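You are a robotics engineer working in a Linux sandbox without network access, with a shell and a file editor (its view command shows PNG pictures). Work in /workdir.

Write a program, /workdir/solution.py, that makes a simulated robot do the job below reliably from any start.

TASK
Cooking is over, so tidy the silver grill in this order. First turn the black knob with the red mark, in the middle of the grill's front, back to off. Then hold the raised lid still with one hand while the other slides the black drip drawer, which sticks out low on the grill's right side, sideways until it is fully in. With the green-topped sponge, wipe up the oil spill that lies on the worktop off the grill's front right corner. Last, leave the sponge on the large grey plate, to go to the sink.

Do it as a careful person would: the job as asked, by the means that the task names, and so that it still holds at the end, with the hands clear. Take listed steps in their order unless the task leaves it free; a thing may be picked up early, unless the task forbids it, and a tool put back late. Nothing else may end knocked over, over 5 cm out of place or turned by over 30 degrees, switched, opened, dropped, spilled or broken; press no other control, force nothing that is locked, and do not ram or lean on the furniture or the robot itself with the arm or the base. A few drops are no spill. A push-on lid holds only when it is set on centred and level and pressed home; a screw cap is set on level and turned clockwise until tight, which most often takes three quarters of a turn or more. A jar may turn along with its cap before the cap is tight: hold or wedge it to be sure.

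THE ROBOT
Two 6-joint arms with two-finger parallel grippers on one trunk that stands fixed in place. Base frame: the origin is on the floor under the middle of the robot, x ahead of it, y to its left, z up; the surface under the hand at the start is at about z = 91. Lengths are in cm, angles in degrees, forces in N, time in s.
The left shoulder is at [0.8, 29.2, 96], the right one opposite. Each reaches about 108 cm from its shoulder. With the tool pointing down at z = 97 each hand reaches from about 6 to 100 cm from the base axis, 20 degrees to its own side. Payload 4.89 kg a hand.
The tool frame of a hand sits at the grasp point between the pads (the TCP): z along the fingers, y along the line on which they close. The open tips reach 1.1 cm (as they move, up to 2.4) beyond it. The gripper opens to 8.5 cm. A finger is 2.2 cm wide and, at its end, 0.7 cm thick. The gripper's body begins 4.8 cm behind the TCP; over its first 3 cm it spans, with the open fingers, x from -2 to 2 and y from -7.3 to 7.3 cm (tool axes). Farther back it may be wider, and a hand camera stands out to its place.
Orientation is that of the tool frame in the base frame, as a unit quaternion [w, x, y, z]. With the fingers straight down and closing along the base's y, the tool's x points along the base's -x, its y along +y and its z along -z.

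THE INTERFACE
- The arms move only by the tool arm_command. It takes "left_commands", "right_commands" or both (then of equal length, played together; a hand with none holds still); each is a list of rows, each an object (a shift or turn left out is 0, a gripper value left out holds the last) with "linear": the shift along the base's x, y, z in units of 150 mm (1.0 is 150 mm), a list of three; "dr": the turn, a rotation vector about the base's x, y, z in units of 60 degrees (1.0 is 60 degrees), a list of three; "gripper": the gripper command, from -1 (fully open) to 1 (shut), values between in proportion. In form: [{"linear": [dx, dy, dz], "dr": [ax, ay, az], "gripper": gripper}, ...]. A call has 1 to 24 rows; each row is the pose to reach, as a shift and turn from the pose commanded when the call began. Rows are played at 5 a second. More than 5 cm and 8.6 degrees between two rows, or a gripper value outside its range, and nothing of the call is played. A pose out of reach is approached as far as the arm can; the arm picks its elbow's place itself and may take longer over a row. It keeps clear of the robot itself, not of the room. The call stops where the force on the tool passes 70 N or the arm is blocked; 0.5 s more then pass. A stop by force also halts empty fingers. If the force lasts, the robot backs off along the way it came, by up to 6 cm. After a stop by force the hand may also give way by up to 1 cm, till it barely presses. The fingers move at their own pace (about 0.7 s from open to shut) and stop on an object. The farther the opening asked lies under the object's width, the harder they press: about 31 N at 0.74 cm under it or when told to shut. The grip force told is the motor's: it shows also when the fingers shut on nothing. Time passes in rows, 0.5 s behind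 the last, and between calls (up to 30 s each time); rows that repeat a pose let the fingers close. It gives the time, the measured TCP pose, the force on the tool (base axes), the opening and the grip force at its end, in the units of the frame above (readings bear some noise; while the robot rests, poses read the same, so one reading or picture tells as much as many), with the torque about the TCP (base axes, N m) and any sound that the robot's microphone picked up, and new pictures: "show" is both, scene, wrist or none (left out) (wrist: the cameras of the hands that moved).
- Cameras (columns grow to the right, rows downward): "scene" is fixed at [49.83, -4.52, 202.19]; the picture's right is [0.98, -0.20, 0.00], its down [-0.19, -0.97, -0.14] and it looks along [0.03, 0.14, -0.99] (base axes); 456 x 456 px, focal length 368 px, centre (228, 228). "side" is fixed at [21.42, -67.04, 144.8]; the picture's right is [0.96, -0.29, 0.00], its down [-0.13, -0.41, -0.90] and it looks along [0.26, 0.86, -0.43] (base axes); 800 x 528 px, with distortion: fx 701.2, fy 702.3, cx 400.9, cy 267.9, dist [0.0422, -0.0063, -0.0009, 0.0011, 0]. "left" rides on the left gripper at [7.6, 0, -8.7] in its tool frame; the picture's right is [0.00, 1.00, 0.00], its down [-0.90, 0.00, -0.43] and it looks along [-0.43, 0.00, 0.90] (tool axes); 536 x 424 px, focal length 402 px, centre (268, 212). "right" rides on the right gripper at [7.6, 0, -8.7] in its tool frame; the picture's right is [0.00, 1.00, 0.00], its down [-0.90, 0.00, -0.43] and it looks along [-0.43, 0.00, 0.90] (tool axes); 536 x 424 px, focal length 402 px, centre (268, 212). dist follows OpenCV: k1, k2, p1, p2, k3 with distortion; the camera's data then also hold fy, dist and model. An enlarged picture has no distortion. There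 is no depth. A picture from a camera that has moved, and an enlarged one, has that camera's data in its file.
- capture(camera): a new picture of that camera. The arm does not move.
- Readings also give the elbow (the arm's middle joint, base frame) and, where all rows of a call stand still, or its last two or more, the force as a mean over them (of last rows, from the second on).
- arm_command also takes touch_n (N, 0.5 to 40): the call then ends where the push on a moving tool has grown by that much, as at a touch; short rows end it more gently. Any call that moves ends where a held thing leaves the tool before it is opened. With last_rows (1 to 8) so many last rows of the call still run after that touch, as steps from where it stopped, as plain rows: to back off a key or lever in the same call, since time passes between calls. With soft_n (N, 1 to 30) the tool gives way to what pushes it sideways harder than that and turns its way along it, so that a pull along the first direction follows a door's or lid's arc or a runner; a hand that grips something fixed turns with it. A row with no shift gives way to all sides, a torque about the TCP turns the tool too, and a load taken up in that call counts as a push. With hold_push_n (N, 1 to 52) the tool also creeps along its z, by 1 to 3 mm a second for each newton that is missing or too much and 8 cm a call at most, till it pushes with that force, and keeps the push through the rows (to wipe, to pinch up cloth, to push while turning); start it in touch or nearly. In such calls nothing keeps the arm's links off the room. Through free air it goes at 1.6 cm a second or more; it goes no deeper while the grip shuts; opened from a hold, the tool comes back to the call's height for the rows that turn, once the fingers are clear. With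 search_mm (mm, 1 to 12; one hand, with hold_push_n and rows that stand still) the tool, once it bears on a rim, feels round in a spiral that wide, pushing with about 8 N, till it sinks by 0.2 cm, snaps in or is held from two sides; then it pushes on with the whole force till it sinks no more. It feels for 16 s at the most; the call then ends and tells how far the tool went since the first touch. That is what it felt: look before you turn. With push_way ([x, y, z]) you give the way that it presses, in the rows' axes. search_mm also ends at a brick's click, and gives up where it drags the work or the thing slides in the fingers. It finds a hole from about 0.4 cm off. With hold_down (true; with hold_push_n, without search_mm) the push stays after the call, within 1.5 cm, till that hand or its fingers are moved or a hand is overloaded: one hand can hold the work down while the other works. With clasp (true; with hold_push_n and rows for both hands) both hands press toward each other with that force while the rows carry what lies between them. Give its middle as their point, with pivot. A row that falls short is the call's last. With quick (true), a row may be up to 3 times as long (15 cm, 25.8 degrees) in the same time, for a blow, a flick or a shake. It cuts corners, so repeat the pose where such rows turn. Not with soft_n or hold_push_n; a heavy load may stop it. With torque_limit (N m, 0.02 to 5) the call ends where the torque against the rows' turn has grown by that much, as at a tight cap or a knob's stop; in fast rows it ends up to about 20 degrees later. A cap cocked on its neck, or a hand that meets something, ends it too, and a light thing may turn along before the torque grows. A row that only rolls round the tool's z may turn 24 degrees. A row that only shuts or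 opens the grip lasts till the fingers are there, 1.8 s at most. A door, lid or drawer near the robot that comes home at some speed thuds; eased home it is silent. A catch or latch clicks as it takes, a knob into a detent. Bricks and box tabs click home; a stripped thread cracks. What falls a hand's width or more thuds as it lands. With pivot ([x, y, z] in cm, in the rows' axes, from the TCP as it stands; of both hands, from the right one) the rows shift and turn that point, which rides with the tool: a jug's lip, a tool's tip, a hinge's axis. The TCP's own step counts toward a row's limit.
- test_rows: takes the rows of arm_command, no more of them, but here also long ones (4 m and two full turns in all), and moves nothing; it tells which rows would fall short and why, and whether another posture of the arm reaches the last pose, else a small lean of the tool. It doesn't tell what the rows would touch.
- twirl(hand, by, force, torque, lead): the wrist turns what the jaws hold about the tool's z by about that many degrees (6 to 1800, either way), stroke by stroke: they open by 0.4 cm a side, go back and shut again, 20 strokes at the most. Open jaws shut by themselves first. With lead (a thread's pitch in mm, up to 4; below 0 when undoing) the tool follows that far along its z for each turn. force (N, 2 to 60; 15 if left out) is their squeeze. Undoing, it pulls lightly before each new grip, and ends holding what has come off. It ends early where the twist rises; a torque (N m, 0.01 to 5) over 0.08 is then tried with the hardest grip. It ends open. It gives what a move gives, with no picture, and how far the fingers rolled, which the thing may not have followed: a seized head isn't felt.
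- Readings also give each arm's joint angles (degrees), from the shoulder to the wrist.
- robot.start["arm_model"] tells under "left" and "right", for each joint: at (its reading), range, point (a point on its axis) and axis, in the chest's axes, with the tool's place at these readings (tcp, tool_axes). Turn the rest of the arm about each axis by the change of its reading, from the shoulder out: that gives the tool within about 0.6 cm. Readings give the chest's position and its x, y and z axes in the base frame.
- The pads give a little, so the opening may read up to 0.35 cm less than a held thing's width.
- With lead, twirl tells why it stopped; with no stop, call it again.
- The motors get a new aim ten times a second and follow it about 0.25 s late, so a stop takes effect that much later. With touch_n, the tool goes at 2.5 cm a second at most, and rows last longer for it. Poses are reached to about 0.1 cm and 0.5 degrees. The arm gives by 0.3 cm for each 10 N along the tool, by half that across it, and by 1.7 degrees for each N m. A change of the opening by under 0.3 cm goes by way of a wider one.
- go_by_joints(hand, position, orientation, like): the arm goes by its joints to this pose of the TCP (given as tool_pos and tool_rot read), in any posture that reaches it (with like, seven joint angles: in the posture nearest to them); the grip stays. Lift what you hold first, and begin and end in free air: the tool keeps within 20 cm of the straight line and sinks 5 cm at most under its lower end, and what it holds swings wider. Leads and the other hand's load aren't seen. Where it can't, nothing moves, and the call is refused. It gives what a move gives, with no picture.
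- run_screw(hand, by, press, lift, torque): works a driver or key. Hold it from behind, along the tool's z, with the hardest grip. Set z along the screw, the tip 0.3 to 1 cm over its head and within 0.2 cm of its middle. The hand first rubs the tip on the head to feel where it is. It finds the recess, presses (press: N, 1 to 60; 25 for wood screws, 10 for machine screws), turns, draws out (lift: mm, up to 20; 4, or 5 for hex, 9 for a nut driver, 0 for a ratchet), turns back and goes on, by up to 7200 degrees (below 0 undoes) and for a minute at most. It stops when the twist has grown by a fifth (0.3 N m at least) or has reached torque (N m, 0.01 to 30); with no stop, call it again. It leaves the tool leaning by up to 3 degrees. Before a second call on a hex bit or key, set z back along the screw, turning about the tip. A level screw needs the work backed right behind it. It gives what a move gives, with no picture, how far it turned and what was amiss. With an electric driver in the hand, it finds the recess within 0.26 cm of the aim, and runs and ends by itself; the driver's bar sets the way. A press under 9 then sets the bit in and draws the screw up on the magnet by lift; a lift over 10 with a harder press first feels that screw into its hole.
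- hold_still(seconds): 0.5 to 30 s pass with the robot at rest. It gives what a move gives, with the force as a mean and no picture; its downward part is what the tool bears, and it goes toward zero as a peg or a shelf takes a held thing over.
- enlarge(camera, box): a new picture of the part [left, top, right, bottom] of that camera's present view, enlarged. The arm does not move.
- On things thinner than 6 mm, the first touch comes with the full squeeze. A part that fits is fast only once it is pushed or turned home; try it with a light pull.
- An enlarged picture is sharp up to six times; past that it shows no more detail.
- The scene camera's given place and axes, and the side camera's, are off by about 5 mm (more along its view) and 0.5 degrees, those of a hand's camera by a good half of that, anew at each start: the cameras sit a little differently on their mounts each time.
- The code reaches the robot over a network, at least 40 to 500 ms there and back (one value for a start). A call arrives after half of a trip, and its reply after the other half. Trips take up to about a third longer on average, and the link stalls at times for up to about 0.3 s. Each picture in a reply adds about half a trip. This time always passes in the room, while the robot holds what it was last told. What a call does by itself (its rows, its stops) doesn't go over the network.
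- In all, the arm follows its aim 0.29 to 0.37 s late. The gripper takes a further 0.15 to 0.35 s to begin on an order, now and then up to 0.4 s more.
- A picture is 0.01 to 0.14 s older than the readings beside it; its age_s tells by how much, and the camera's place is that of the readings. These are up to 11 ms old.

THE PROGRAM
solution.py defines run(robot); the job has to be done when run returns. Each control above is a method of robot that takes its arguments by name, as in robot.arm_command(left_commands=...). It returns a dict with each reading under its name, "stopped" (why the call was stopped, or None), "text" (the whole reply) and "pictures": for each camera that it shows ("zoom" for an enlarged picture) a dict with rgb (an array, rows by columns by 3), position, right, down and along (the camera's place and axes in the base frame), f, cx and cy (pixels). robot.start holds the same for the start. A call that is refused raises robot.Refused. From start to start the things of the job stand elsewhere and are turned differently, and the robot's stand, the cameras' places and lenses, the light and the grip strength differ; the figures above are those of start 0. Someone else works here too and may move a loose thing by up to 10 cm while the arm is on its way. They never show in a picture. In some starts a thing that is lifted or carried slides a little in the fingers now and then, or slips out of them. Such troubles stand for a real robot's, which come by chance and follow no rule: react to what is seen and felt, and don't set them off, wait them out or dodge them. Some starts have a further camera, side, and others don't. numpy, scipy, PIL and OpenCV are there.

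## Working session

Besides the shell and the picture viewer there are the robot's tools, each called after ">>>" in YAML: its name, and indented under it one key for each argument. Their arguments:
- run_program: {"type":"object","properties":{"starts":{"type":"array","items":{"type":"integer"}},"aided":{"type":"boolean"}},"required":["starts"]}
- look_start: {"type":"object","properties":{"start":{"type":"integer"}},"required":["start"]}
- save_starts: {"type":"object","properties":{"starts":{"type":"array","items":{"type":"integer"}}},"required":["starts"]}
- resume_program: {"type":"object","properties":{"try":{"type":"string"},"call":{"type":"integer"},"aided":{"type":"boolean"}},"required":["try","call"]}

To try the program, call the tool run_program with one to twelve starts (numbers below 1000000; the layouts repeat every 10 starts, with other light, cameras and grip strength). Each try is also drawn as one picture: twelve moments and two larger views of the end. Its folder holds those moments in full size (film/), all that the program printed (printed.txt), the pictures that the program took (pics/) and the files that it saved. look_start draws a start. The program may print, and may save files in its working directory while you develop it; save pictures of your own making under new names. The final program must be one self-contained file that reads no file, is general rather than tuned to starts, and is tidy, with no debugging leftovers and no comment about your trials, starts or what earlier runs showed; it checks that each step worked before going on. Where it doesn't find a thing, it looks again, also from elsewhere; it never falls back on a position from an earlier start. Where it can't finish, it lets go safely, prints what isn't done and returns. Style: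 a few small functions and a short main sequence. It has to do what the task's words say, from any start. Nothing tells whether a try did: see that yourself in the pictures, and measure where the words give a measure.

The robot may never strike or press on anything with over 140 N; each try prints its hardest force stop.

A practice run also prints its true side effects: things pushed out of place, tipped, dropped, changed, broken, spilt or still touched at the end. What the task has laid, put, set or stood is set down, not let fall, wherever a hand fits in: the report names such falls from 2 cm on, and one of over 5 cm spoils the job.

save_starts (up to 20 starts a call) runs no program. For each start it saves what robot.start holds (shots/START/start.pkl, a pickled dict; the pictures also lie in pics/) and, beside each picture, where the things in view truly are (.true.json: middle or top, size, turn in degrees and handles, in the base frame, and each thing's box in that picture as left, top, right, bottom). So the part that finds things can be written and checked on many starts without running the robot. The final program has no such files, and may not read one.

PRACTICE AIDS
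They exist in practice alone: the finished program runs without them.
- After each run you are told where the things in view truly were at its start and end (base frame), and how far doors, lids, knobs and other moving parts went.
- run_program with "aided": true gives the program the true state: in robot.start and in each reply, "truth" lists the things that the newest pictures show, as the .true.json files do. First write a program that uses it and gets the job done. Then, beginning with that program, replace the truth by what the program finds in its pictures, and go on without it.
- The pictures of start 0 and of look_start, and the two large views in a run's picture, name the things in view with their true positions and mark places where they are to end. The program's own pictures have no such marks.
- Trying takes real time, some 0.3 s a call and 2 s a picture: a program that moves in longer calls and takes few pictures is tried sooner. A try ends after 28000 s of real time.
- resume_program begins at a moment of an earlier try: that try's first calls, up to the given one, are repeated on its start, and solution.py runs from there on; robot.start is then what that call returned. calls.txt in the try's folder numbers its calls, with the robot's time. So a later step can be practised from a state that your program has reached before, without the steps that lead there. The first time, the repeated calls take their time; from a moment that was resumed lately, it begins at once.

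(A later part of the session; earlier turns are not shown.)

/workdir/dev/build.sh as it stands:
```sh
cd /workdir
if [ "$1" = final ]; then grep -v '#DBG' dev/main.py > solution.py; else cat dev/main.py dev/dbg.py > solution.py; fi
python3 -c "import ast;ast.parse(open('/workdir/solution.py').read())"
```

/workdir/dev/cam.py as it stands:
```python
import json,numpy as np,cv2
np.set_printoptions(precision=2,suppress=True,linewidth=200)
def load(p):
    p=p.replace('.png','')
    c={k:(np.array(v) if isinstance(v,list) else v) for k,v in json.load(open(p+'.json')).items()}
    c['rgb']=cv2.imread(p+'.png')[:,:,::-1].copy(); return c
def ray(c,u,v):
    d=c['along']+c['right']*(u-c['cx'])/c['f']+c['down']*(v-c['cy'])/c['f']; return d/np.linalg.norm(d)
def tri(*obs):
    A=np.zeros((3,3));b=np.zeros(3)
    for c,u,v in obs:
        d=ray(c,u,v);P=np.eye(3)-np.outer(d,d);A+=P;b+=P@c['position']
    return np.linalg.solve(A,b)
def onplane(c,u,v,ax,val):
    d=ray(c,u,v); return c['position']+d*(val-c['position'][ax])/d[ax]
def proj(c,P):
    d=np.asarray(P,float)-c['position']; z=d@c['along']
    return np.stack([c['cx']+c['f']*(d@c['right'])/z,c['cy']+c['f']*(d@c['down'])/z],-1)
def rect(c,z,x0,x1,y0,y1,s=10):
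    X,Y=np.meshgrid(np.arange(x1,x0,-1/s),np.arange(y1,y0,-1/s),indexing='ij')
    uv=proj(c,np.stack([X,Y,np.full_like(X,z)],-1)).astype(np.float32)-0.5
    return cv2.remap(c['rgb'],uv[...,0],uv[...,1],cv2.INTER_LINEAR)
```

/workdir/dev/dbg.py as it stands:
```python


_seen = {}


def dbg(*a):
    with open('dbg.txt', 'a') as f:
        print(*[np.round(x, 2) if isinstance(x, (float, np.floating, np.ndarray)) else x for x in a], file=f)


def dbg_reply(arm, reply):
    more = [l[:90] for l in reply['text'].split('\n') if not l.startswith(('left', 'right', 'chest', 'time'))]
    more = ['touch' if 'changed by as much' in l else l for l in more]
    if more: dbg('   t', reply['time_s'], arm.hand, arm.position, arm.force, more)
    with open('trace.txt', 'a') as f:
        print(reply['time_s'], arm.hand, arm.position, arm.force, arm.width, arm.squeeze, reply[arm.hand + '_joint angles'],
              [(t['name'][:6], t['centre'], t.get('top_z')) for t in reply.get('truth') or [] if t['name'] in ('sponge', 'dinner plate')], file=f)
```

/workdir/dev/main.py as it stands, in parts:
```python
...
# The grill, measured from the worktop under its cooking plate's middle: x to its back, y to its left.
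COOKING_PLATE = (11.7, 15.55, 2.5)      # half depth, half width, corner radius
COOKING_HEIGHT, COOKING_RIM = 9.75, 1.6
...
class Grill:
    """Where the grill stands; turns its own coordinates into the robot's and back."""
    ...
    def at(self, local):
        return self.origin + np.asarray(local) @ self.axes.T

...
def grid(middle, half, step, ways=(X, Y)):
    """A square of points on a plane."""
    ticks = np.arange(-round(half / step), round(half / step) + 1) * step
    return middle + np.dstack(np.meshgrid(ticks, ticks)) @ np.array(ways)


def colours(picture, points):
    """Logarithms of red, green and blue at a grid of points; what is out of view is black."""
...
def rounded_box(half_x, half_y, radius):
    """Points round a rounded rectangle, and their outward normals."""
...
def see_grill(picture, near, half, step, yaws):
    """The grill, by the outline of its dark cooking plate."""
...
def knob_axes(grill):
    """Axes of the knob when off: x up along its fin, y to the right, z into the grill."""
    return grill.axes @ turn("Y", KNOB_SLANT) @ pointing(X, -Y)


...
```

>>> run_program:
  starts: [0,1,2,3,4,5,6,7,8,9,15,18]
  aided: true

```text
start 0: the program ran to its end; ended at 23 s after 11 calls; force stops 0; side effects: sponge was laid on the spill, not wiped over it; picture: runs/013_start0/film.png
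truly, at the start (base frame, cm): function dial middle [57.2, 15.1, 95.7], turned to 80.5 degrees (shut 0.0, open 80.0); grill lid middle [90.1, 15.0, 120.4], turned to 90.0 degrees (shut 0.0, open 90.0); drip drawer middle [72.0, -5.2, 92.9], slid to 9.0 (shut 0.0, open 9.5); sponge middle [43.0, 6.4, 92.6]; dinner plate middle [37.0, 31.0, 92.2], turned -90.0 degrees; heat dial middle [57.2, 8.0, 95.6], turned to 216.0 degrees (shut 0.0, open 216.0)
truly, at the end (base frame, cm): function dial middle [57.2, 15.1, 95.7], turned to 80.5 degrees (shut 0.0, open 80.0); grill lid middle [90.1, 15.0, 120.4], turned to 90.0 degrees (shut 0.0, open 90.0); drip drawer middle [72.0, -5.2, 92.9], slid to 9.0 (shut 0.0, open 9.5); sponge middle [43.0, 6.4, 92.6]; dinner plate middle [37.0, 31.0, 92.2], turned -90.0 degrees; heat dial middle [57.2, 8.0, 95.6], turned to 216.0 degrees (shut 0.0, open 216.0); upper grill plate middle [87.8, 15.0, 114.0], turned to 3.7 degrees (shut 0.0, open 21.0); panini grill middle [71.0, 15.0, 97.4], turned -90.0 degrees
truly, parts that move: function dial turns from 0 (shut) to 80 (open) degrees: 80.5 at the start, 80.5 to 80.5 on the way, 80.5 at the end; grill lid turns from 0 (shut) to 90 (open) degrees: 90 at the start, 90 to 90 on the way, 90 at the end; drip drawer slides from 0 (shut) to 95 (open) mm: 90 at the start, 90 to 90 on the way, 90 at the end; heat dial turns from 0 (shut) to 216 (open) degrees: 216 at the start, 216 to 216 on the way, 216 at the end; upper grill plate turns from 0 (shut) to 21 (open) degrees: 3.7 at the start, 3.7 to 3.7 on the way, 3.7 at the end
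grill 0.75 [ 70.5   15.   100.75] 0
grill 0.52 [ 70.8   14.8  100.75] 0.0
grill 0.42 [ 71.5   14.3  100.75] -0.25
ERR [ 0.85 -0.45] -0.125

start 1: the program ran to its end; ended at 22 s after 11 calls; force stops 0; side effects: sponge was laid on the spill, not wiped over it; picture: runs/013_start1/film.png
truly, at the start (base frame, cm): function dial middle [57.2, 15.1, 95.7], turned to 80.5 degrees (shut 0.0, open 80.0); grill lid middle [90.1, 15.0, 120.4], turned to 90.0 degrees (shut 0.0, open 90.0); drip drawer middle [72.0, -5.2, 92.9], slid to 9.0 (shut 0.0, open 9.5); sponge middle [34.2, 1.5, 92.6]; dinner plate middle [37.0, 31.0, 92.2], turned -90.0 degrees
truly, at the end (base frame, cm): function dial middle [57.2, 15.1, 95.7], turned to 80.5 degrees (shut 0.0, open 80.0); grill lid middle [90.1, 15.0, 120.4], turned to 90.0 degrees (shut 0.0, open 90.0); drip drawer middle [72.0, -5.2, 92.9], slid to 9.0 (shut 0.0, open 9.5); sponge middle [34.2, 1.5, 92.6]; dinner plate middle [37.0, 31.0, 92.2], turned -90.0 degrees; heat dial middle [57.2, 8.0, 95.6], turned to 216.0 degrees (shut 0.0, open 216.0); upper grill plate middle [87.8, 15.0, 114.0], turned to 3.7 degrees (shut 0.0, open 21.0); panini grill middle [71.0, 15.0, 97.4], turned -90.0 degrees
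truly, parts that move: function dial turns from 0 (shut) to 80 (open) degrees: 80.5 at the start, 80.5 to 80.5 on the way, 80.5 at the end; grill lid turns from 0 (shut) to 90 (open) degrees: 90 at the start, 90 to 90 on the way, 90 at the end; drip drawer slides from 0 (shut) to 95 (open) mm: 90 at the start, 90 to 90 on the way, 90 at the end; heat dial turns from 0 (shut) to 216 (open) degrees: 216 at the start, 216 to 216 on the way, 216 at the end; upper grill plate turns from 0 (shut) to 21 (open) degrees: 3.7 at the start, 3.7 to 3.7 on the way, 3.7 at the end
grill 0.77 [ 71.    15.   100.75] 0
grill 0.51 [ 70.6   14.5  100.75] -0.25
grill 0.5 [ 70.4   14.7  100.75] -0.25
ERR [ 0.2 -0.4] -0.25

start 2: the program ran to its end; ended at 24 s after 11 calls; force stops 0; side effects: sponge was laid on the spill, not wiped over it; picture: runs/013_start2/film.png
truly, at the start (base frame, cm): function dial middle [57.2, 15.1, 95.7], turned to 80.5 degrees (shut 0.0, open 80.0); grill lid middle [90.1, 15.0, 120.4], turned to 90.0 degrees (shut 0.0, open 90.0); drip drawer middle [72.0, -5.2, 92.9], slid to 9.0 (shut 0.0, open 9.5); sponge middle [34.4, 2.2, 92.6]; dinner plate middle [37.0, 31.0, 92.2], turned -90.0 degrees
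truly, at the end (base frame, cm): function dial middle [57.2, 15.1, 95.7], turned to 80.5 degrees (shut 0.0, open 80.0); grill lid middle [90.1, 15.0, 120.4], turned to 90.0 degrees (shut 0.0, open 90.0); drip drawer middle [72.0, -5.2, 92.9], slid to 9.0 (shut 0.0, open 9.5); sponge middle [34.4, 2.2, 92.6]; dinner plate middle [37.0, 31.0, 92.2], turned -90.0 degrees; heat dial middle [57.2, 8.0, 95.6], turned to 216.0 degrees (shut 0.0, open 216.0); upper grill plate middle [87.8, 15.0, 114.0], turned to 3.7 degrees (shut 0.0, open 21.0); panini grill middle [71.0, 15.0, 97.4], turned -90.0 degrees
truly, parts that move: function dial turns from 0 (shut) to 80 (open) degrees: 80.5 at the start, 80.5 to 80.5 on the way, 80.5 at the end; grill lid turns from 0 (shut) to 90 (open) degrees: 90 at the start, 90 to 90 on the way, 90 at the end; drip drawer slides from 0 (shut) to 95 (open) mm: 90 at the start, 90 to 90 on the way, 90 at the end; heat dial turns from 0 (shut) to 216 (open) degrees: 216 at the start, 216 to 216 on the way, 216 at the end; upper grill plate turns from 0 (shut) to 21 (open) degrees: 3.7 at the start, 3.7 to 3.7 on the way, 3.7 at the end
grill 0.71 [ 70.5   15.   100.75] 0
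grill 0.4 [ 70.7   14.6  100.75] 0.25
grill 0.37 [ 69.9   14.2  100.75] 0.0
ERR [ 0.  -0.6] 0.125

start 3: the program ran to its end; ended at 21 s after 11 calls; force stops 0; side effects: sponge was laid on the spill, not wiped over it; picture: runs/013_start3/film.png
truly, at the start (base frame, cm): function dial middle [62.2, 20.1, 95.7], turned to 80.5 degrees (shut 0.0, open 80.0); grill lid middle [95.1, 20.0, 120.4], turned to 90.0 degrees (shut 0.0, open 90.0); drip drawer middle [77.0, -0.2, 92.9], slid to 9.0 (shut 0.0, open 9.5); sponge middle [45.0, 5.7, 92.6]; dinner plate middle [38.9, 49.6, 92.2], turned -91.0 degrees
truly, at the end (base frame, cm): function dial middle [62.2, 20.1, 95.7], turned to 80.5 degrees (shut 0.0, open 80.0); grill lid middle [95.1, 20.0, 120.4], turned to 90.0 degrees (shut 0.0, open 90.0); drip drawer middle [77.0, -0.2, 92.9], slid to 9.0 (shut 0.0, open 9.5); sponge middle [45.0, 5.7, 92.6]; dinner plate middle [38.9, 49.6, 92.2], turned -91.0 degrees; heat dial middle [62.2, 13.0, 95.6], turned to 216.0 degrees (shut 0.0, open 216.0); upper grill plate middle [92.8, 20.0, 114.0], turned to 3.7 degrees (shut 0.0, open 21.0); panini grill middle [76.0, 20.0, 97.4], turned -90.0 degrees
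truly, parts that move: function dial turns from 0 (shut) to 80 (open) degrees: 80.5 at the start, 80.5 to 80.5 on the way, 80.5 at the end; grill lid turns from 0 (shut) to 90 (open) degrees: 90 at the start, 90 to 90 on the way, 90 at the end; drip drawer slides from 0 (shut) to 95 (open) mm: 90 at the start, 90 to 90 on the way, 90 at the end; heat dial turns from 0 (shut) to 216 (open) degrees: 216 at the start, 216 to 216 on the way, 216 at the end; upper grill plate turns from 0 (shut) to 21 (open) degrees: 3.7 at the start, 3.7 to 3.7 on the way, 3.7 at the end
grill 0.73 [ 76.    19.5  100.75] 0
grill 0.42 [ 76.4   19.2  100.75] -0.25
grill 0.5 [ 75.9   19.9  100.75] -0.25
ERR [ 0.85 -0.45] -0.25

start 4: the program ran to its end; ended at 24 s after 11 calls; force stops 0; side effects: sponge was laid on the spill, not wiped over it; picture: runs/013_start4/film.png
truly, at the start (base frame, cm): function dial middle [57.2, 15.1, 95.7], turned to 80.5 degrees (shut 0.0, open 80.0); grill lid middle [90.1, 15.0, 120.4], turned to 90.0 degrees (shut 0.0, open 90.0); drip drawer middle [72.0, -5.2, 92.9], slid to 9.0 (shut 0.0, open 9.5); sponge middle [39.4, 2.4, 92.6]; dinner plate middle [33.5, 29.7, 92.2], turned -92.0 degrees
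truly, at the end (base frame, cm): function dial middle [57.2, 15.1, 95.7], turned to 80.5 degrees (shut 0.0, open 80.0); grill lid middle [90.1, 15.0, 120.4], turned to 90.0 degrees (shut 0.0, open 90.0); drip drawer middle [72.0, -5.2, 92.9], slid to 9.0 (shut 0.0, open 9.5); sponge middle [39.4, 2.4, 92.6]; dinner plate middle [33.5, 29.7, 92.2], turned -92.0 degrees; heat dial middle [57.2, 8.0, 95.6], turned to 216.0 degrees (shut 0.0, open 216.0); upper grill plate middle [87.8, 15.0, 114.0], turned to 3.7 degrees (shut 0.0, open 21.0); panini grill middle [71.0, 15.0, 97.4], turned -90.0 degrees
truly, parts that move: function dial turns from 0 (shut) to 80 (open) degrees: 80.5 at the start, 80.5 to 80.5 on the way, 80.5 at the end; grill lid turns from 0 (shut) to 90 (open) degrees: 90 at the start, 90 to 90 on the way, 90 at the end; drip drawer slides from 0 (shut) to 95 (open) mm: 90 at the start, 90 to 90 on the way, 90 at the end; heat dial turns from 0 (shut) to 216 (open) degrees: 216 at the start, 216 to 216 on the way, 216 at the end; upper grill plate turns from 0 (shut) to 21 (open) degrees: 3.7 at the start, 3.7 to 3.7 on the way, 3.7 at the end
grill 0.76 [ 71.    14.5  100.75] 0
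grill 0.55 [ 70.4   14.6  100.75] 0.0
grill 0.54 [ 70.7   14.7  100.75] 0.0
ERR [ 0.25 -0.35] 0.0

start 5: the program ran to its end; ended at 23 s after 11 calls; force stops 0; side effects: sponge was laid on the spill, not wiped over it; picture: runs/013_start5/film.png
truly, at the start (base frame, cm): function dial middle [72.2, 30.1, 95.7], turned to 80.5 degrees (shut 0.0, open 80.0); grill lid middle [105.1, 30.0, 120.4], turned to 90.0 degrees (shut 0.0, open 90.0); drip drawer middle [87.0, 9.8, 92.9], slid to 9.0 (shut 0.0, open 9.5); sponge middle [53.5, 18.9, 92.6]; dinner plate middle [47.3, 48.1, 92.2], turned -171.0 degrees
truly, at the end (base frame, cm): function dial middle [72.2, 30.1, 95.7], turned to 80.5 degrees (shut 0.0, open 80.0); grill lid middle [105.1, 30.0, 120.4], turned to 90.0 degrees (shut 0.0, open 90.0); drip drawer middle [87.0, 9.8, 92.9], slid to 9.0 (shut 0.0, open 9.5); sponge middle [53.5, 18.9, 92.6]; dinner plate middle [47.3, 48.1, 92.2], turned -171.0 degrees; heat dial middle [72.2, 23.0, 95.6], turned to 216.0 degrees (shut 0.0, open 216.0); upper grill plate middle [102.8, 30.0, 114.0], turned to 3.7 degrees (shut 0.0, open 21.0); panini grill middle [86.0, 30.0, 97.4], turned -90.0 degrees
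truly, parts that move: function dial turns from 0 (shut) to 80 (open) degrees: 80.5 at the start, 80.5 to 80.5 on the way, 80.5 at the end; grill lid turns from 0 (shut) to 90 (open) degrees: 90 at the start, 90 to 90 on the way, 90 at the end; drip drawer slides from 0 (shut) to 95 (open) mm: 90 at the start, 90 to 90 on the way, 90 at the end; heat dial turns from 0 (shut) to 216 (open) degrees: 216 at the start, 216 to 216 on the way, 216 at the end; upper grill plate turns from 0 (shut) to 21 (open) degrees: 3.7 at the start, 3.7 to 3.7 on the way, 3.7 at the end
grill 0.68 [ 86.    30.5  100.75] 0
grill 0.5 [ 85.6   29.5  100.75] 0.0
grill 0.48 [ 85.5   29.6  100.75] 0.0
ERR [ 0.25 -0.45] 0.0

start 6: the program ran to its end; ended at 21 s after 11 calls; force stops 0; side effects: sponge was laid on the spill, not wiped over it; picture: runs/013_start6/film.png
truly, at the start (base frame, cm): function dial middle [57.2, 15.2, 95.7], turned to 80.5 degrees (shut 0.0, open 80.0); grill lid middle [90.1, 15.0, 120.4], turned to 90.0 degrees (shut 0.0, open 90.0); drip drawer middle [72.0, -5.2, 92.9], slid to 9.0 (shut 0.0, open 9.5); sponge middle [36.7, 1.8, 92.6]; dinner plate middle [32.2, 33.6, 92.2], turned -98.0 degrees
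truly, at the end (base frame, cm): function dial middle [57.2, 15.2, 95.7], turned to 80.5 degrees (shut 0.0, open 80.0); grill lid middle [90.1, 15.0, 120.4], turned to 90.0 degrees (shut 0.0, open 90.0); drip drawer middle [72.0, -5.2, 92.9], slid to 9.0 (shut 0.0, open 9.5); sponge middle [36.7, 1.8, 92.6]; dinner plate middle [32.2, 33.6, 92.2], turned -98.0 degrees; heat dial middle [57.2, 8.0, 95.6], turned to 216.0 degrees (shut 0.0, open 216.0); upper grill plate middle [87.8, 15.0, 114.0], turned to 3.7 degrees (shut 0.0, open 21.0); panini grill middle [71.0, 15.0, 97.4], turned -90.0 degrees
truly, parts that move: function dial turns from 0 (shut) to 80 (open) degrees: 80.5 at the start, 80.5 to 80.5 on the way, 80.5 at the end; grill lid turns from 0 (shut) to 90 (open) degrees: 90 at the start, 90 to 90 on the way, 90 at the end; drip drawer slides from 0 (shut) to 95 (open) mm: 90 at the start, 90 to 90 on the way, 90 at the end; heat dial turns from 0 (shut) to 216 (open) degrees: 216 at the start, 216 to 216 on the way, 216 at the end; upper grill plate turns from 0 (shut) to 21 (open) degrees: 3.7 at the start, 3.7 to 3.7 on the way, 3.7 at the end
grill 0.73 [ 70.5   15.   100.75] 0
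grill 0.49 [ 70.6   14.6  100.75] -0.25
grill 0.46 [ 70.3   14.5  100.75] 0.25
ERR [ 0.15 -0.45] 0.0

start 7: the program ran to its end; ended at 25 s after 11 calls; force stops 0; side effects: sponge was laid on the spill, not wiped over it; picture: runs/013_start7/film.png
truly, at the start (base frame, cm): function dial middle [67.2, 25.1, 95.7], turned to 80.5 degrees (shut 0.0, open 80.0); grill lid middle [100.1, 25.0, 120.4], turned to 90.0 degrees (shut 0.0, open 90.0); drip drawer middle [82.0, 4.8, 92.9], slid to 9.0 (shut 0.0, open 9.5); sponge middle [47.1, 12.6, 92.6]; dinner plate middle [47.0, 41.0, 92.2], turned -90.0 degrees
truly, at the end (base frame, cm): function dial middle [67.2, 25.1, 95.7], turned to 80.5 degrees (shut 0.0, open 80.0); grill lid middle [100.1, 25.0, 120.4], turned to 90.0 degrees (shut 0.0, open 90.0); drip drawer middle [82.0, 4.8, 92.9], slid to 9.0 (shut 0.0, open 9.5); sponge middle [47.1, 12.6, 92.6]; dinner plate middle [47.0, 41.0, 92.2], turned -90.0 degrees; heat dial middle [67.2, 18.0, 95.6], turned to 216.0 degrees (shut 0.0, open 216.0); upper grill plate middle [97.8, 25.0, 114.0], turned to 3.7 degrees (shut 0.0, open 21.0); panini grill middle [81.0, 25.0, 97.4], turned -90.0 degrees
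truly, parts that move: function dial turns from 0 (shut) to 80 (open) degrees: 80.5 at the start, 80.5 to 80.5 on the way, 80.5 at the end; grill lid turns from 0 (shut) to 90 (open) degrees: 90 at the start, 90 to 90 on the way, 90 at the end; drip drawer slides from 0 (shut) to 95 (open) mm: 90 at the start, 90 to 90 on the way, 90 at the end; heat dial turns from 0 (shut) to 216 (open) degrees: 216 at the start, 216 to 216 on the way, 216 at the end; upper grill plate turns from 0 (shut) to 21 (open) degrees: 3.7 at the start, 3.7 to 3.7 on the way, 3.7 at the end
grill 0.68 [ 79.5   25.   100.75] 0
grill 0.49 [ 80.6   25.1  100.75] 0.0
grill 0.4 [ 80.4   23.9  100.75] 0.25
ERR [ 0.2 -0.5] 0.125

start 8: the program ran to its end; ended at 24 s after 11 calls; force stops 0; side effects: sponge was laid on the spill, not wiped over it; picture: runs/013_start8/film.png
truly, at the start (base frame, cm): function dial middle [62.2, 25.2, 95.7], turned to 80.5 degrees (shut 0.0, open 80.0); grill lid middle [95.1, 25.0, 120.4], turned to 90.0 degrees (shut 0.0, open 90.0); drip drawer middle [77.0, 4.8, 92.9], slid to 9.0 (shut 0.0, open 9.5); sponge middle [51.6, 18.0, 92.6]; dinner plate middle [37.2, 53.5, 92.2], turned -90.0 degrees
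truly, at the end (base frame, cm): function dial middle [62.2, 25.2, 95.7], turned to 80.5 degrees (shut 0.0, open 80.0); grill lid middle [95.1, 25.0, 120.4], turned to 90.0 degrees (shut 0.0, open 90.0); drip drawer middle [77.0, 4.8, 92.9], slid to 9.0 (shut 0.0, open 9.5); sponge middle [51.6, 18.0, 92.6]; dinner plate middle [37.2, 53.5, 92.2], turned -90.0 degrees; heat dial middle [62.2, 18.0, 95.6], turned to 216.0 degrees (shut 0.0, open 216.0); upper grill plate middle [92.8, 25.0, 114.0], turned to 3.7 degrees (shut 0.0, open 21.0); panini grill middle [76.0, 25.0, 97.4], turned -90.0 degrees
truly, parts that move: function dial turns from 0 (shut) to 80 (open) degrees: 80.5 at the start, 80.5 to 80.5 on the way, 80.5 at the end; grill lid turns from 0 (shut) to 90 (open) degrees: 90 at the start, 90 to 90 on the way, 90 at the end; drip drawer slides from 0 (shut) to 95 (open) mm: 90 at the start, 90 to 90 on the way, 90 at the end; heat dial turns from 0 (shut) to 216 (open) degrees: 216 at the start, 216 to 216 on the way, 216 at the end; upper grill plate turns from 0 (shut) to 21 (open) degrees: 3.7 at the start, 3.7 to 3.7 on the way, 3.7 at the end
grill 0.71 [ 75.    24.   100.75] 0
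grill 0.41 [ 76.2   25.   100.75] 0.25
grill 0.52 [ 76.1   24.1  100.75] 0.0
ERR [ 0.85 -0.45] 0.125

start 9: the program ran to its end; ended at 25 s after 11 calls; force stops 0; side effects: sponge was laid on the spill, not wiped over it; picture: runs/013_start9/film.png
truly, at the start (base frame, cm): function dial middle [57.2, 15.2, 95.7], turned to 80.5 degrees (shut 0.0, open 80.0); grill lid middle [90.1, 15.0, 120.4], turned to 90.0 degrees (shut 0.0, open 90.0); drip drawer middle [72.0, -5.2, 92.9], slid to 9.0 (shut 0.0, open 9.5); sponge middle [45.2, 8.3, 92.6]; dinner plate middle [37.0, 31.0, 92.2], turned -90.0 degrees
truly, at the end (base frame, cm): function dial middle [57.2, 15.2, 95.7], turned to 80.5 degrees (shut 0.0, open 80.0); grill lid middle [90.1, 15.0, 120.4], turned to 90.0 degrees (shut 0.0, open 90.0); drip drawer middle [72.0, -5.2, 92.9], slid to 9.0 (shut 0.0, open 9.5); sponge middle [45.2, 8.3, 92.6]; dinner plate middle [37.0, 31.0, 92.2], turned -90.0 degrees; heat dial middle [57.2, 8.0, 95.6], turned to 216.0 degrees (shut 0.0, open 216.0); upper grill plate middle [87.8, 15.0, 114.0], turned to 3.7 degrees (shut 0.0, open 21.0); panini grill middle [71.0, 15.0, 97.4], turned -90.0 degrees
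truly, parts that move: function dial turns from 0 (shut) to 80 (open) degrees: 80.5 at the start, 80.5 to 80.5 on the way, 80.5 at the end; grill lid turns from 0 (shut) to 90 (open) degrees: 90 at the start, 90 to 90 on the way, 90 at the end; drip drawer slides from 0 (shut) to 95 (open) mm: 90 at the start, 90 to 90 on the way, 90 at the end; heat dial turns from 0 (shut) to 216 (open) degrees: 216 at the start, 216 to 216 on the way, 216 at the end; upper grill plate turns from 0 (shut) to 21 (open) degrees: 3.7 at the start, 3.7 to 3.7 on the way, 3.7 at the end
grill 0.74 [ 71.    15.   100.75] 0
grill 0.56 [ 70.6   14.9  100.75] -0.25
grill 0.53 [ 70.5   14.7  100.75] -0.5
ERR [ 0.25 -0.2 ] -0.375

start 15: the program ran to its end; ended at 22 s after 11 calls; force stops 0; side effects: sponge was laid on the spill, not wiped over it; picture: runs/013_start15/film.png
truly, at the start (base frame, cm): function dial middle [72.2, 30.1, 95.7], turned to 80.5 degrees (shut 0.0, open 80.0); grill lid middle [105.1, 30.0, 120.4], turned to 90.0 degrees (shut 0.0, open 90.0); drip drawer middle [87.0, 9.8, 92.9], slid to 9.0 (shut 0.0, open 9.5); sponge middle [53.5, 18.9, 92.6]; dinner plate middle [47.3, 48.1, 92.2], turned -171.0 degrees
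truly, at the end (base frame, cm): function dial middle [72.2, 30.1, 95.7], turned to 80.5 degrees (shut 0.0, open 80.0); grill lid middle [105.1, 30.0, 120.4], turned to 90.0 degrees (shut 0.0, open 90.0); drip drawer middle [87.0, 9.8, 92.9], slid to 9.0 (shut 0.0, open 9.5); sponge middle [53.5, 18.9, 92.6]; dinner plate middle [47.3, 48.1, 92.2], turned -171.0 degrees; heat dial middle [72.2, 23.0, 95.6], turned to 216.0 degrees (shut 0.0, open 216.0); upper grill plate middle [102.8, 30.0, 114.0], turned to 3.7 degrees (shut 0.0, open 21.0); panini grill middle [86.0, 30.0, 97.4], turned -90.0 degrees
truly, parts that move: function dial turns from 0 (shut) to 80 (open) degrees: 80.5 at the start, 80.5 to 80.5 on the way, 80.5 at the end; grill lid turns from 0 (shut) to 90 (open) degrees: 90 at the start, 90 to 90 on the way, 90 at the end; drip drawer slides from 0 (shut) to 95 (open) mm: 90 at the start, 90 to 90 on the way, 90 at the end; heat dial turns from 0 (shut) to 216 (open) degrees: 216 at the start, 216 to 216 on the way, 216 at the end; upper grill plate turns from 0 (shut) to 21 (open) degrees: 3.7 at the start, 3.7 to 3.7 on the way, 3.7 at the end
grill 0.68 [ 85.5   29.5  100.75] 0
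grill 0.4 [ 85.5   29.5  100.75] 0.25
grill 0.45 [ 85.7   29.4  100.75] -0.25
ERR [ 0.3  -0.55] 0.0

start 18: the program ran to its end; ended at 25 s after 11 calls; force stops 0; side effects: sponge was laid on the spill, not wiped over it; picture: runs/013_start18/film.png
truly, at the start (base frame, cm): function dial middle [62.2, 25.1, 95.7], turned to 80.5 degrees (shut 0.0, open 80.0); grill lid middle [95.1, 25.0, 120.4], turned to 90.0 degrees (shut 0.0, open 90.0); drip drawer middle [77.0, 4.8, 92.9], slid to 9.0 (shut 0.0, open 9.5); sponge middle [51.6, 18.0, 92.6]; dinner plate middle [37.2, 53.5, 92.2], turned -90.0 degrees
truly, at the end (base frame, cm): function dial middle [62.2, 25.1, 95.7], turned to 80.5 degrees (shut 0.0, open 80.0); grill lid middle [95.1, 25.0, 120.4], turned to 90.0 degrees (shut 0.0, open 90.0); drip drawer middle [77.0, 4.8, 92.9], slid to 9.0 (shut 0.0, open 9.5); sponge middle [51.6, 18.0, 92.6]; dinner plate middle [37.2, 53.5, 92.2], turned -90.0 degrees; heat dial middle [62.2, 18.0, 95.6], turned to 216.0 degrees (shut 0.0, open 216.0); upper grill plate middle [92.8, 25.0, 114.0], turned to 3.7 degrees (shut 0.0, open 21.0); panini grill middle [76.0, 25.0, 97.4], turned -90.0 degrees
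truly, parts that move: function dial turns from 0 (shut) to 80 (open) degrees: 80.5 at the start, 80.5 to 80.5 on the way, 80.5 at the end; grill lid turns from 0 (shut) to 90 (open) degrees: 90 at the start, 90 to 90 on the way, 90 at the end; drip drawer slides from 0 (shut) to 95 (open) mm: 90 at the start, 90 to 90 on the way, 90 at the end; heat dial turns from 0 (shut) to 216 (open) degrees: 216 at the start, 216 to 216 on the way, 216 at the end; upper grill plate turns from 0 (shut) to 21 (open) degrees: 3.7 at the start, 3.7 to 3.7 on the way, 3.7 at the end
grill 0.75 [ 76.5   25.   100.75] 0
grill 0.49 [ 75.5   23.8  100.75] 0.25
grill 0.49 [ 75.4   25.3  100.75] 0.25
ERR [ 0.15 -0.45] 0.25
```

```bash
cd /workdir && cat > /tmp/ov.py <<'E'
import sys,glob; sys.path.insert(0,'/workdir/dev'); sys.path.insert(0,'/workdir')
import cam, cv2, numpy as np, solution as S
S.dbg=print
OFF={3:(5,5),5:(15,15),7:(10,10),8:(5,10)}
ims=[];acc=[]
for r in sorted(glob.glob('runs/013_*')):
    s=int(r.split('start')[1]); mid=np.array([70.3,15])+OFF.get(s%10,(0,0))
    E=[]
    for f in sorted(glob.glob(r+'/pics/*_left.png'))[2:]:
        c=cam.load(f)
        P=S.grid([*mid,100.75],22,0.05); b=S.colours(c,P).max(0); t=np.arange(-440,441)*0.05
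        def edge(prof,lo,hi,sg):
            g=np.gradient(cv2.GaussianBlur(prof[:,None],(0,0),2).ravel())*sg; g[(t<lo)|(t>hi)]=-9; return t[g.argmax()]
        px=b[(abs(t)<8)].mean(0); py=b[:,(t>3)&(t<8)].mean(1)
        E.append([edge(px,-14.5,-11.3,-1),edge(px,10.5,14,1),edge(py,-17.5,-14.3,-1),edge(py,14,17,1)])
        if s in(0,2,8):
            im=cam.rect(c,100.75,mid[0]-18,mid[0]+18,mid[1]-20,mid[1]+20,13).copy()
            o,n=S.rounded_box(*S.COOKING_PLATE)
            for p in o[::3]: cv2.circle(im,(int((20-p[1])*13),int((18-p[0])*13)),1,(255,0,0),-1)
            ims.append(im)
    E=np.array(E); m=E.mean(0); print(s,E[0],E[1],'mean',m,'size',np.array([m[1]-m[0],m[3]-m[2]]),'mid',np.array([m[1]+m[0],m[3]+m[2]])/2)
cv2.imwrite('pics/a.png',np.vstack([np.hstack(ims[0::2]),np.hstack(ims[1::2])])[:,:,::-1])
E
python3 /tmp/ov.py
```

```text
0 [-12.15  11.75 -14.9   15.4 ] [-11.55  11.1  -15.25  14.8 ] mean [-11.85  11.43 -15.07  15.1 ] size [23.28 30.18] mid [-0.21  0.01]
1 [-11.35  11.55 -15.35  15.  ] [-11.5   11.35 -15.1   15.25] mean [-11.43  11.45 -15.23  15.12] size [22.88 30.35] mid [ 0.01 -0.05]
15 [-12.35  11.35 -15.05  15.  ] [-12.15  11.65 -15.15  14.95] mean [-12.25  11.5  -15.1   14.98] size [23.75 30.08] mid [-0.38 -0.06]
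18 [-12.45  11.4  -15.95  14.3 ] [-12.5   11.35 -14.55  15.75] mean [-12.48  11.38 -15.25  15.03] size [23.85 30.27] mid [-0.55 -0.11]
2 [-12.15  11.55 -14.8   15.15] [-12.4   11.05 -15.05  14.75] mean [-12.28  11.3  -14.93  14.95] size [23.58 29.88] mid [-0.49  0.01]
3 [-11.65  11.   -15.35  14.65] [-12.    11.9  -14.95  15.35] mean [-11.82  11.45 -15.15  15.  ] size [23.27 30.15] mid [-0.19 -0.08]
4 [-11.65  11.4  -15.35  15.2 ] [-11.35  11.75 -15.3   15.35] mean [-11.5   11.57 -15.33  15.28] size [23.07 30.6 ] mid [ 0.04 -0.02]
5 [-12.35  11.55 -15.15  15.1 ] [-12.45  11.4  -15.05  15.15] mean [-12.4   11.48 -15.1   15.12] size [23.88 30.23] mid [-0.46  0.01]
6 [-12.35  11.55 -15.15  15.1 ] [-12.55  11.2  -15.15  15.  ] mean [-12.45  11.38 -15.15  15.05] size [23.83 30.2 ] mid [-0.54 -0.05]
7 [-12.35  11.6  -14.45  15.75] [-12.45  11.25 -15.65  14.4 ] mean [-12.4   11.43 -15.05  15.07] size [23.83 30.12] mid [-0.49  0.01]
8 [-12.85  10.8  -14.6   15.45] [-11.9   12.15 -15.65  14.7 ] mean [-12.38  11.48 -15.12  15.08] size [23.85 30.2 ] mid [-0.45 -0.02]
9 [-11.35  11.55 -15.1   15.35] [-11.4   11.5  -15.25  15.15] mean [-11.38  11.53 -15.18  15.25] size [22.9  30.43] mid [0.08 0.04]
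```

View /workdir/pics/a.png

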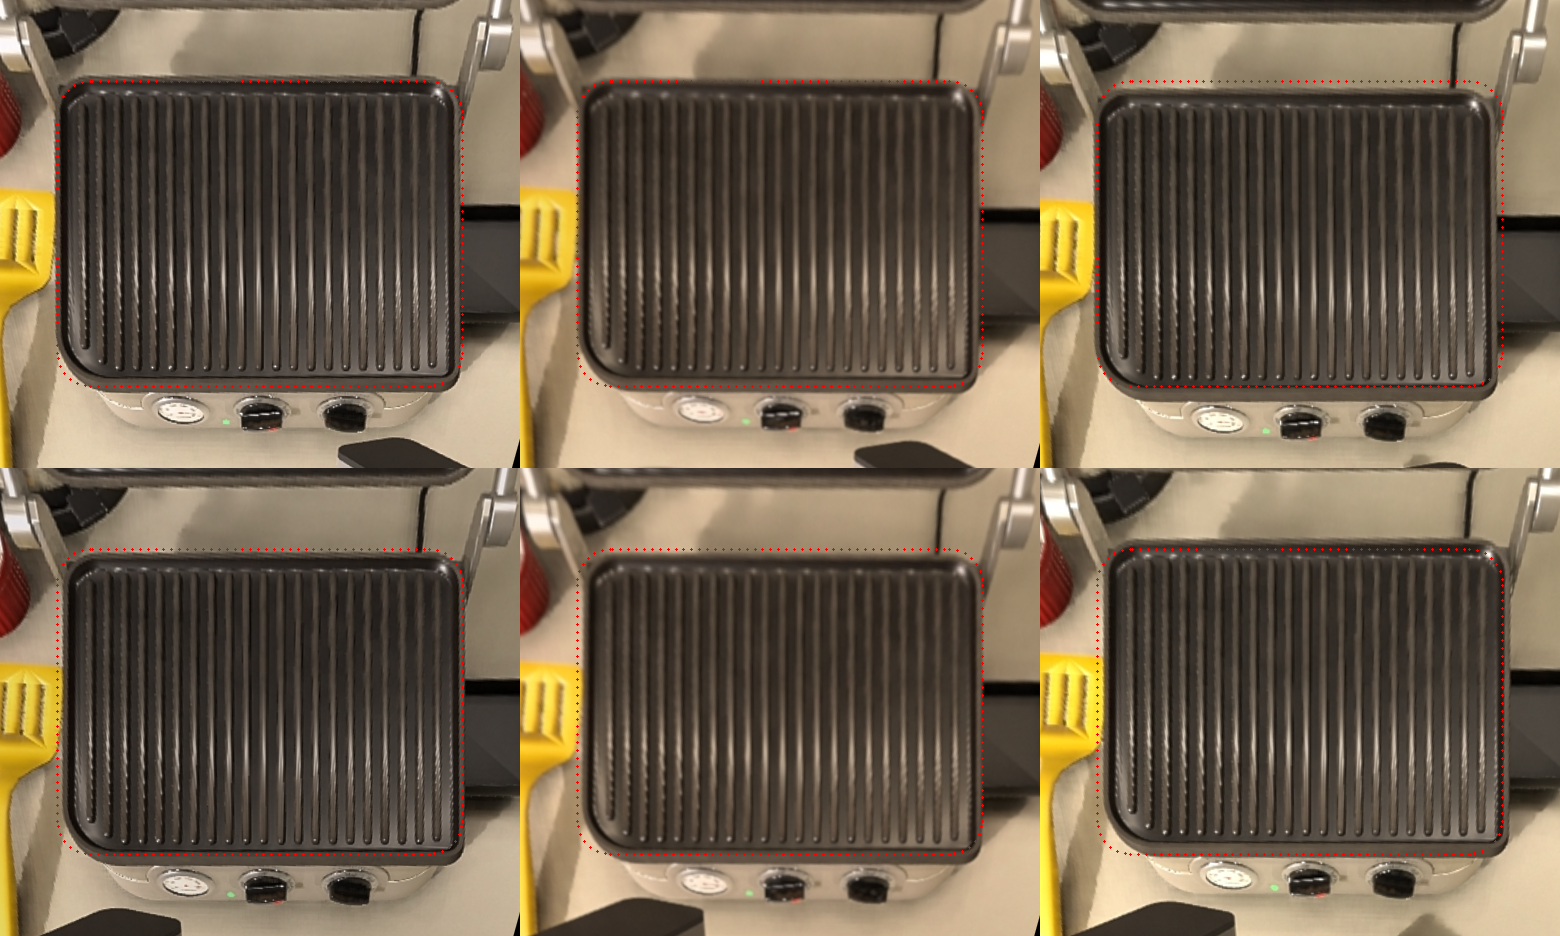

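```bash
cd /workdir && sed -i 's/COOKING_PLATE = (11.7, 15.55, 2.5)  /COOKING_PLATE = (11.45, 15.1, 2.5)  /' dev/main.py && sh dev/build.sh && cat > /tmp/ov.py <<'E'
import sys,glob; sys.path.insert(0,'/workdir/dev'); sys.path.insert(0,'/workdir')
import cam, cv2, numpy as np, solution as S
L=[]
S.dbg=lambda *a:L.append(a[1])
OFF={3:(5,5),5:(15,15),7:(10,10),8:(5,10)}
for step in (0.1,0.15,0.2):
  print(step)
  for r in sorted(glob.glob('runs/013_*')):
    s=int(r.split('start')[1]); mid=np.array([70.3,15])+OFF.get(s%10,(0,0)); L.clear()
    fs=sorted(glob.glob(r+'/pics/*_left.png'))
    g0=S.see_grill(cam.load(fs[1]),[75,20],50,0.5,np.arange(-40,41,2))
    G=[S.see_grill(cam.load(f),g0.origin,24,step,g0.yaw+np.arange(-3,3.1,.25)) for f in fs[2:]]
    print(s,np.round(L,2),g0.origin[:2]-mid,np.mean([g.origin[:2] for g in G],0)-mid,[g.yaw for g in G])
E
python3 /tmp/ov.py
```

```text
0.1
0 [0.75 0.62 0.59] [0.2 0. ] [0.1 0. ] [np.float64(0.25), np.float64(-0.25)]
1 [0.73 0.61 0.61] [0.7 0. ] [ 0.   -0.05] [np.float64(-0.25), np.float64(0.0)]
15 [0.7  0.6  0.61] [0.2 0. ] [0.2 0. ] [np.float64(-0.25), np.float64(-0.25)]
18 [0.73 0.62 0.59] [1.2 0. ] [-0.05 -0.15] [np.float64(0.0), np.float64(0.0)]
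2 [0.71 0.58 0.54] [0.2 0.5] [0.15 0.15] [np.float64(-0.25), np.float64(-0.25)]
3 [0.74 0.56 0.61] [0.7 0. ] [ 0.1  -0.05] [np.float64(-0.25), np.float64(0.0)]
4 [0.71 0.47 0.43] [0.2 0. ] [0.4  0.25] [np.float64(0.25), np.float64(0.25)]
5 [0.72 0.62 0.62] [0.7 0.5] [0.05 0.  ] [np.float64(-0.25), np.float64(-0.25)]
6 [0.72 0.63 0.62] [0.2 0. ] [-0.05 -0.05] [np.float64(0.0), np.float64(0.0)]
7 [0.71 0.6  0.6 ] [-0.8  0. ] [0.05 0.  ] [np.float64(0.0), np.float64(0.0)]
8 [0.72 0.58 0.57] [-0.3 -1. ] [ 0.1  -0.05] [np.float64(0.25), np.float64(0.0)]
9 [0.71 0.56 0.57] [0.7 0. ] [0.1  0.05] [np.float64(-0.25), np.float64(-0.25)]
0.15
0 [0.75 0.65 0.65] [0.2 0. ] [0.13 0.  ] [np.float64(0.0), np.float64(0.0)]
1 [0.73 0.64 0.65] [0.7 0. ] [ 0.03 -0.07] [np.float64(0.0), np.float64(0.0)]
15 [0.7  0.65 0.66] [0.2 0. ] [0.2 0. ] [np.float64(0.0), np.float64(0.0)]
18 [0.73 0.65 0.64] [1.2 0. ] [ 0.   -0.07] [np.float64(0.0), np.float64(0.0)]
2 [0.71 0.64 0.62] [0.2 0.5] [0.13 0.05] [np.float64(0.0), np.float64(0.0)]
3 [0.74 0.63 0.65] [0.7 0. ] [ 0.17 -0.08] [np.float64(-0.25), np.float64(0.0)]
4 [0.71 0.59 0.55] [0.2 0. ] [ 0.42 -0.07] [np.float64(0.0), np.float64(0.0)]
5 [0.72 0.64 0.67] [0.7 0.5] [0.17 0.05] [np.float64(0.0), np.float64(0.0)]
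6 [0.72 0.66 0.66] [0.2 0. ] [0.05 0.  ] [np.float64(0.0), np.float64(0.0)]
7 [0.71 0.65 0.66] [-0.8  0. ] [0.1 0. ] [np.float64(0.0), np.float64(0.0)]
8 [0.72 0.64 0.61] [-0.3 -1. ] [ 0.15 -0.1 ] [np.float64(0.25), np.float64(0.0)]
9 [0.71 0.61 0.62] [0.7 0. ] [0.1  0.07] [np.float64(0.0), np.float64(0.0)]
0.2
0 [0.75 0.66 0.67] [0.2 0. ] [0.1 0. ] [np.float64(0.5), np.float64(0.25)]
1 [0.73 0.63 0.61] [0.7 0. ] [ 0.  -0.1] [np.float64(-0.5), np.float64(-0.5)]
15 [0.7  0.67 0.67] [0.2 0. ] [ 0.2 -0.1] [np.float64(0.25), np.float64(-0.5)]
18 [0.73 0.66 0.63] [1.2 0. ] [ 0.  -0.1] [np.float64(0.5), np.float64(0.25)]
2 [0.71 0.67 0.66] [0.2 0.5] [0.1 0. ] [np.float64(-0.25), np.float64(0.0)]
3 [0.74 0.68 0.64] [0.7 0. ] [ 0.1 -0.1] [np.float64(0.0), np.float64(0.25)]
4 [0.71 0.53 0.59] [0.2 0. ] [0.4 0.4] [np.float64(-0.5), np.float64(0.0)]
5 [0.72 0.63 0.64] [0.7 0.5] [0.1 0. ] [np.float64(-0.5), np.float64(0.25)]
6 [0.72 0.66 0.67] [0.2 0. ] [0.1 0. ] [np.float64(0.25), np.float64(0.25)]
7 [0.71 0.64 0.67] [-0.8  0. ] [0.1 0. ] [np.float64(0.5), np.float64(0.25)]
8 [0.72 0.67 0.59] [-0.3 -1. ] [0.4 0. ] [np.float64(0.25), np.float64(0.25)]
9 [0.71 0.58 0.63] [0.7 0. ] [0.4 0. ] [np.float64(-0.75), np.float64(-0.25)]
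```

```bash
cd /workdir && cat > /tmp/ov.py <<'E'
import sys,glob; sys.path.insert(0,'/workdir/dev'); sys.path.insert(0,'/workdir')
import cam, cv2, numpy as np, solution as S
S.dbg=print
OFF={3:(5,5),5:(15,15),7:(10,10),8:(5,10)}
rows=[]
for s,fs in ((3,(20,41)),(5,(20,40)),(6,(19,38)),(8,(42,65))):
    g=S.Grill(np.array([70.3,15])+OFF.get(s%10,(0,0)),0); ims=[]
    for f in fs:
        c=cam.load(f'runs/012_start{s}/pics/{f:03d}_left.png')
        r,gr,b=S.colours(c,S.grid(g.at(S.PILOT_LAMP),1.5,0.05,S.knob_axes(g).T[:2]))
        t=gr-r-np.median(gr-r); m=t>0.6*t.max()
        print(s,f,'tint',t.max().round(2),m.sum(),'green',np.exp(np.median(gr[m])).round(),'around',np.exp(np.median(gr)).round(), np.sum((t>0.15)&(gr>np.median(gr))))
        up,right,_=S.knob_axes(g).T
        im=np.exp(np.moveaxis(S.colours(c,S.grid(g.at(S.KNOB),6,0.03,(right,-up))),0,-1))-10
        ims.append(im.clip(0,255).astype(np.uint8))
    rows.append(np.vstack(ims))
cv2.imwrite('pics/a.png',np.hstack(rows)[:,:,::-1])
E
python3 /tmp/ov.py
```

```text
3 20 tint 0.4 118 green 264.0 around 217.0 153
3 41 tint 0.53 48 green 99.0 around 214.0 1
5 20 tint 1.01 96 green 261.0 around 170.0 198
5 40 tint 0.52 37 green 76.0 around 172.0 0
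6 19 tint 0.61 112 green 261.0 around 188.0 176
6 38 tint 0.56 43 green 85.0 around 187.0 1
8 42 tint 0.65 108 green 262.0 around 190.0 172
8 65 tint 0.56 41 green 88.0 around 191.0 0
```

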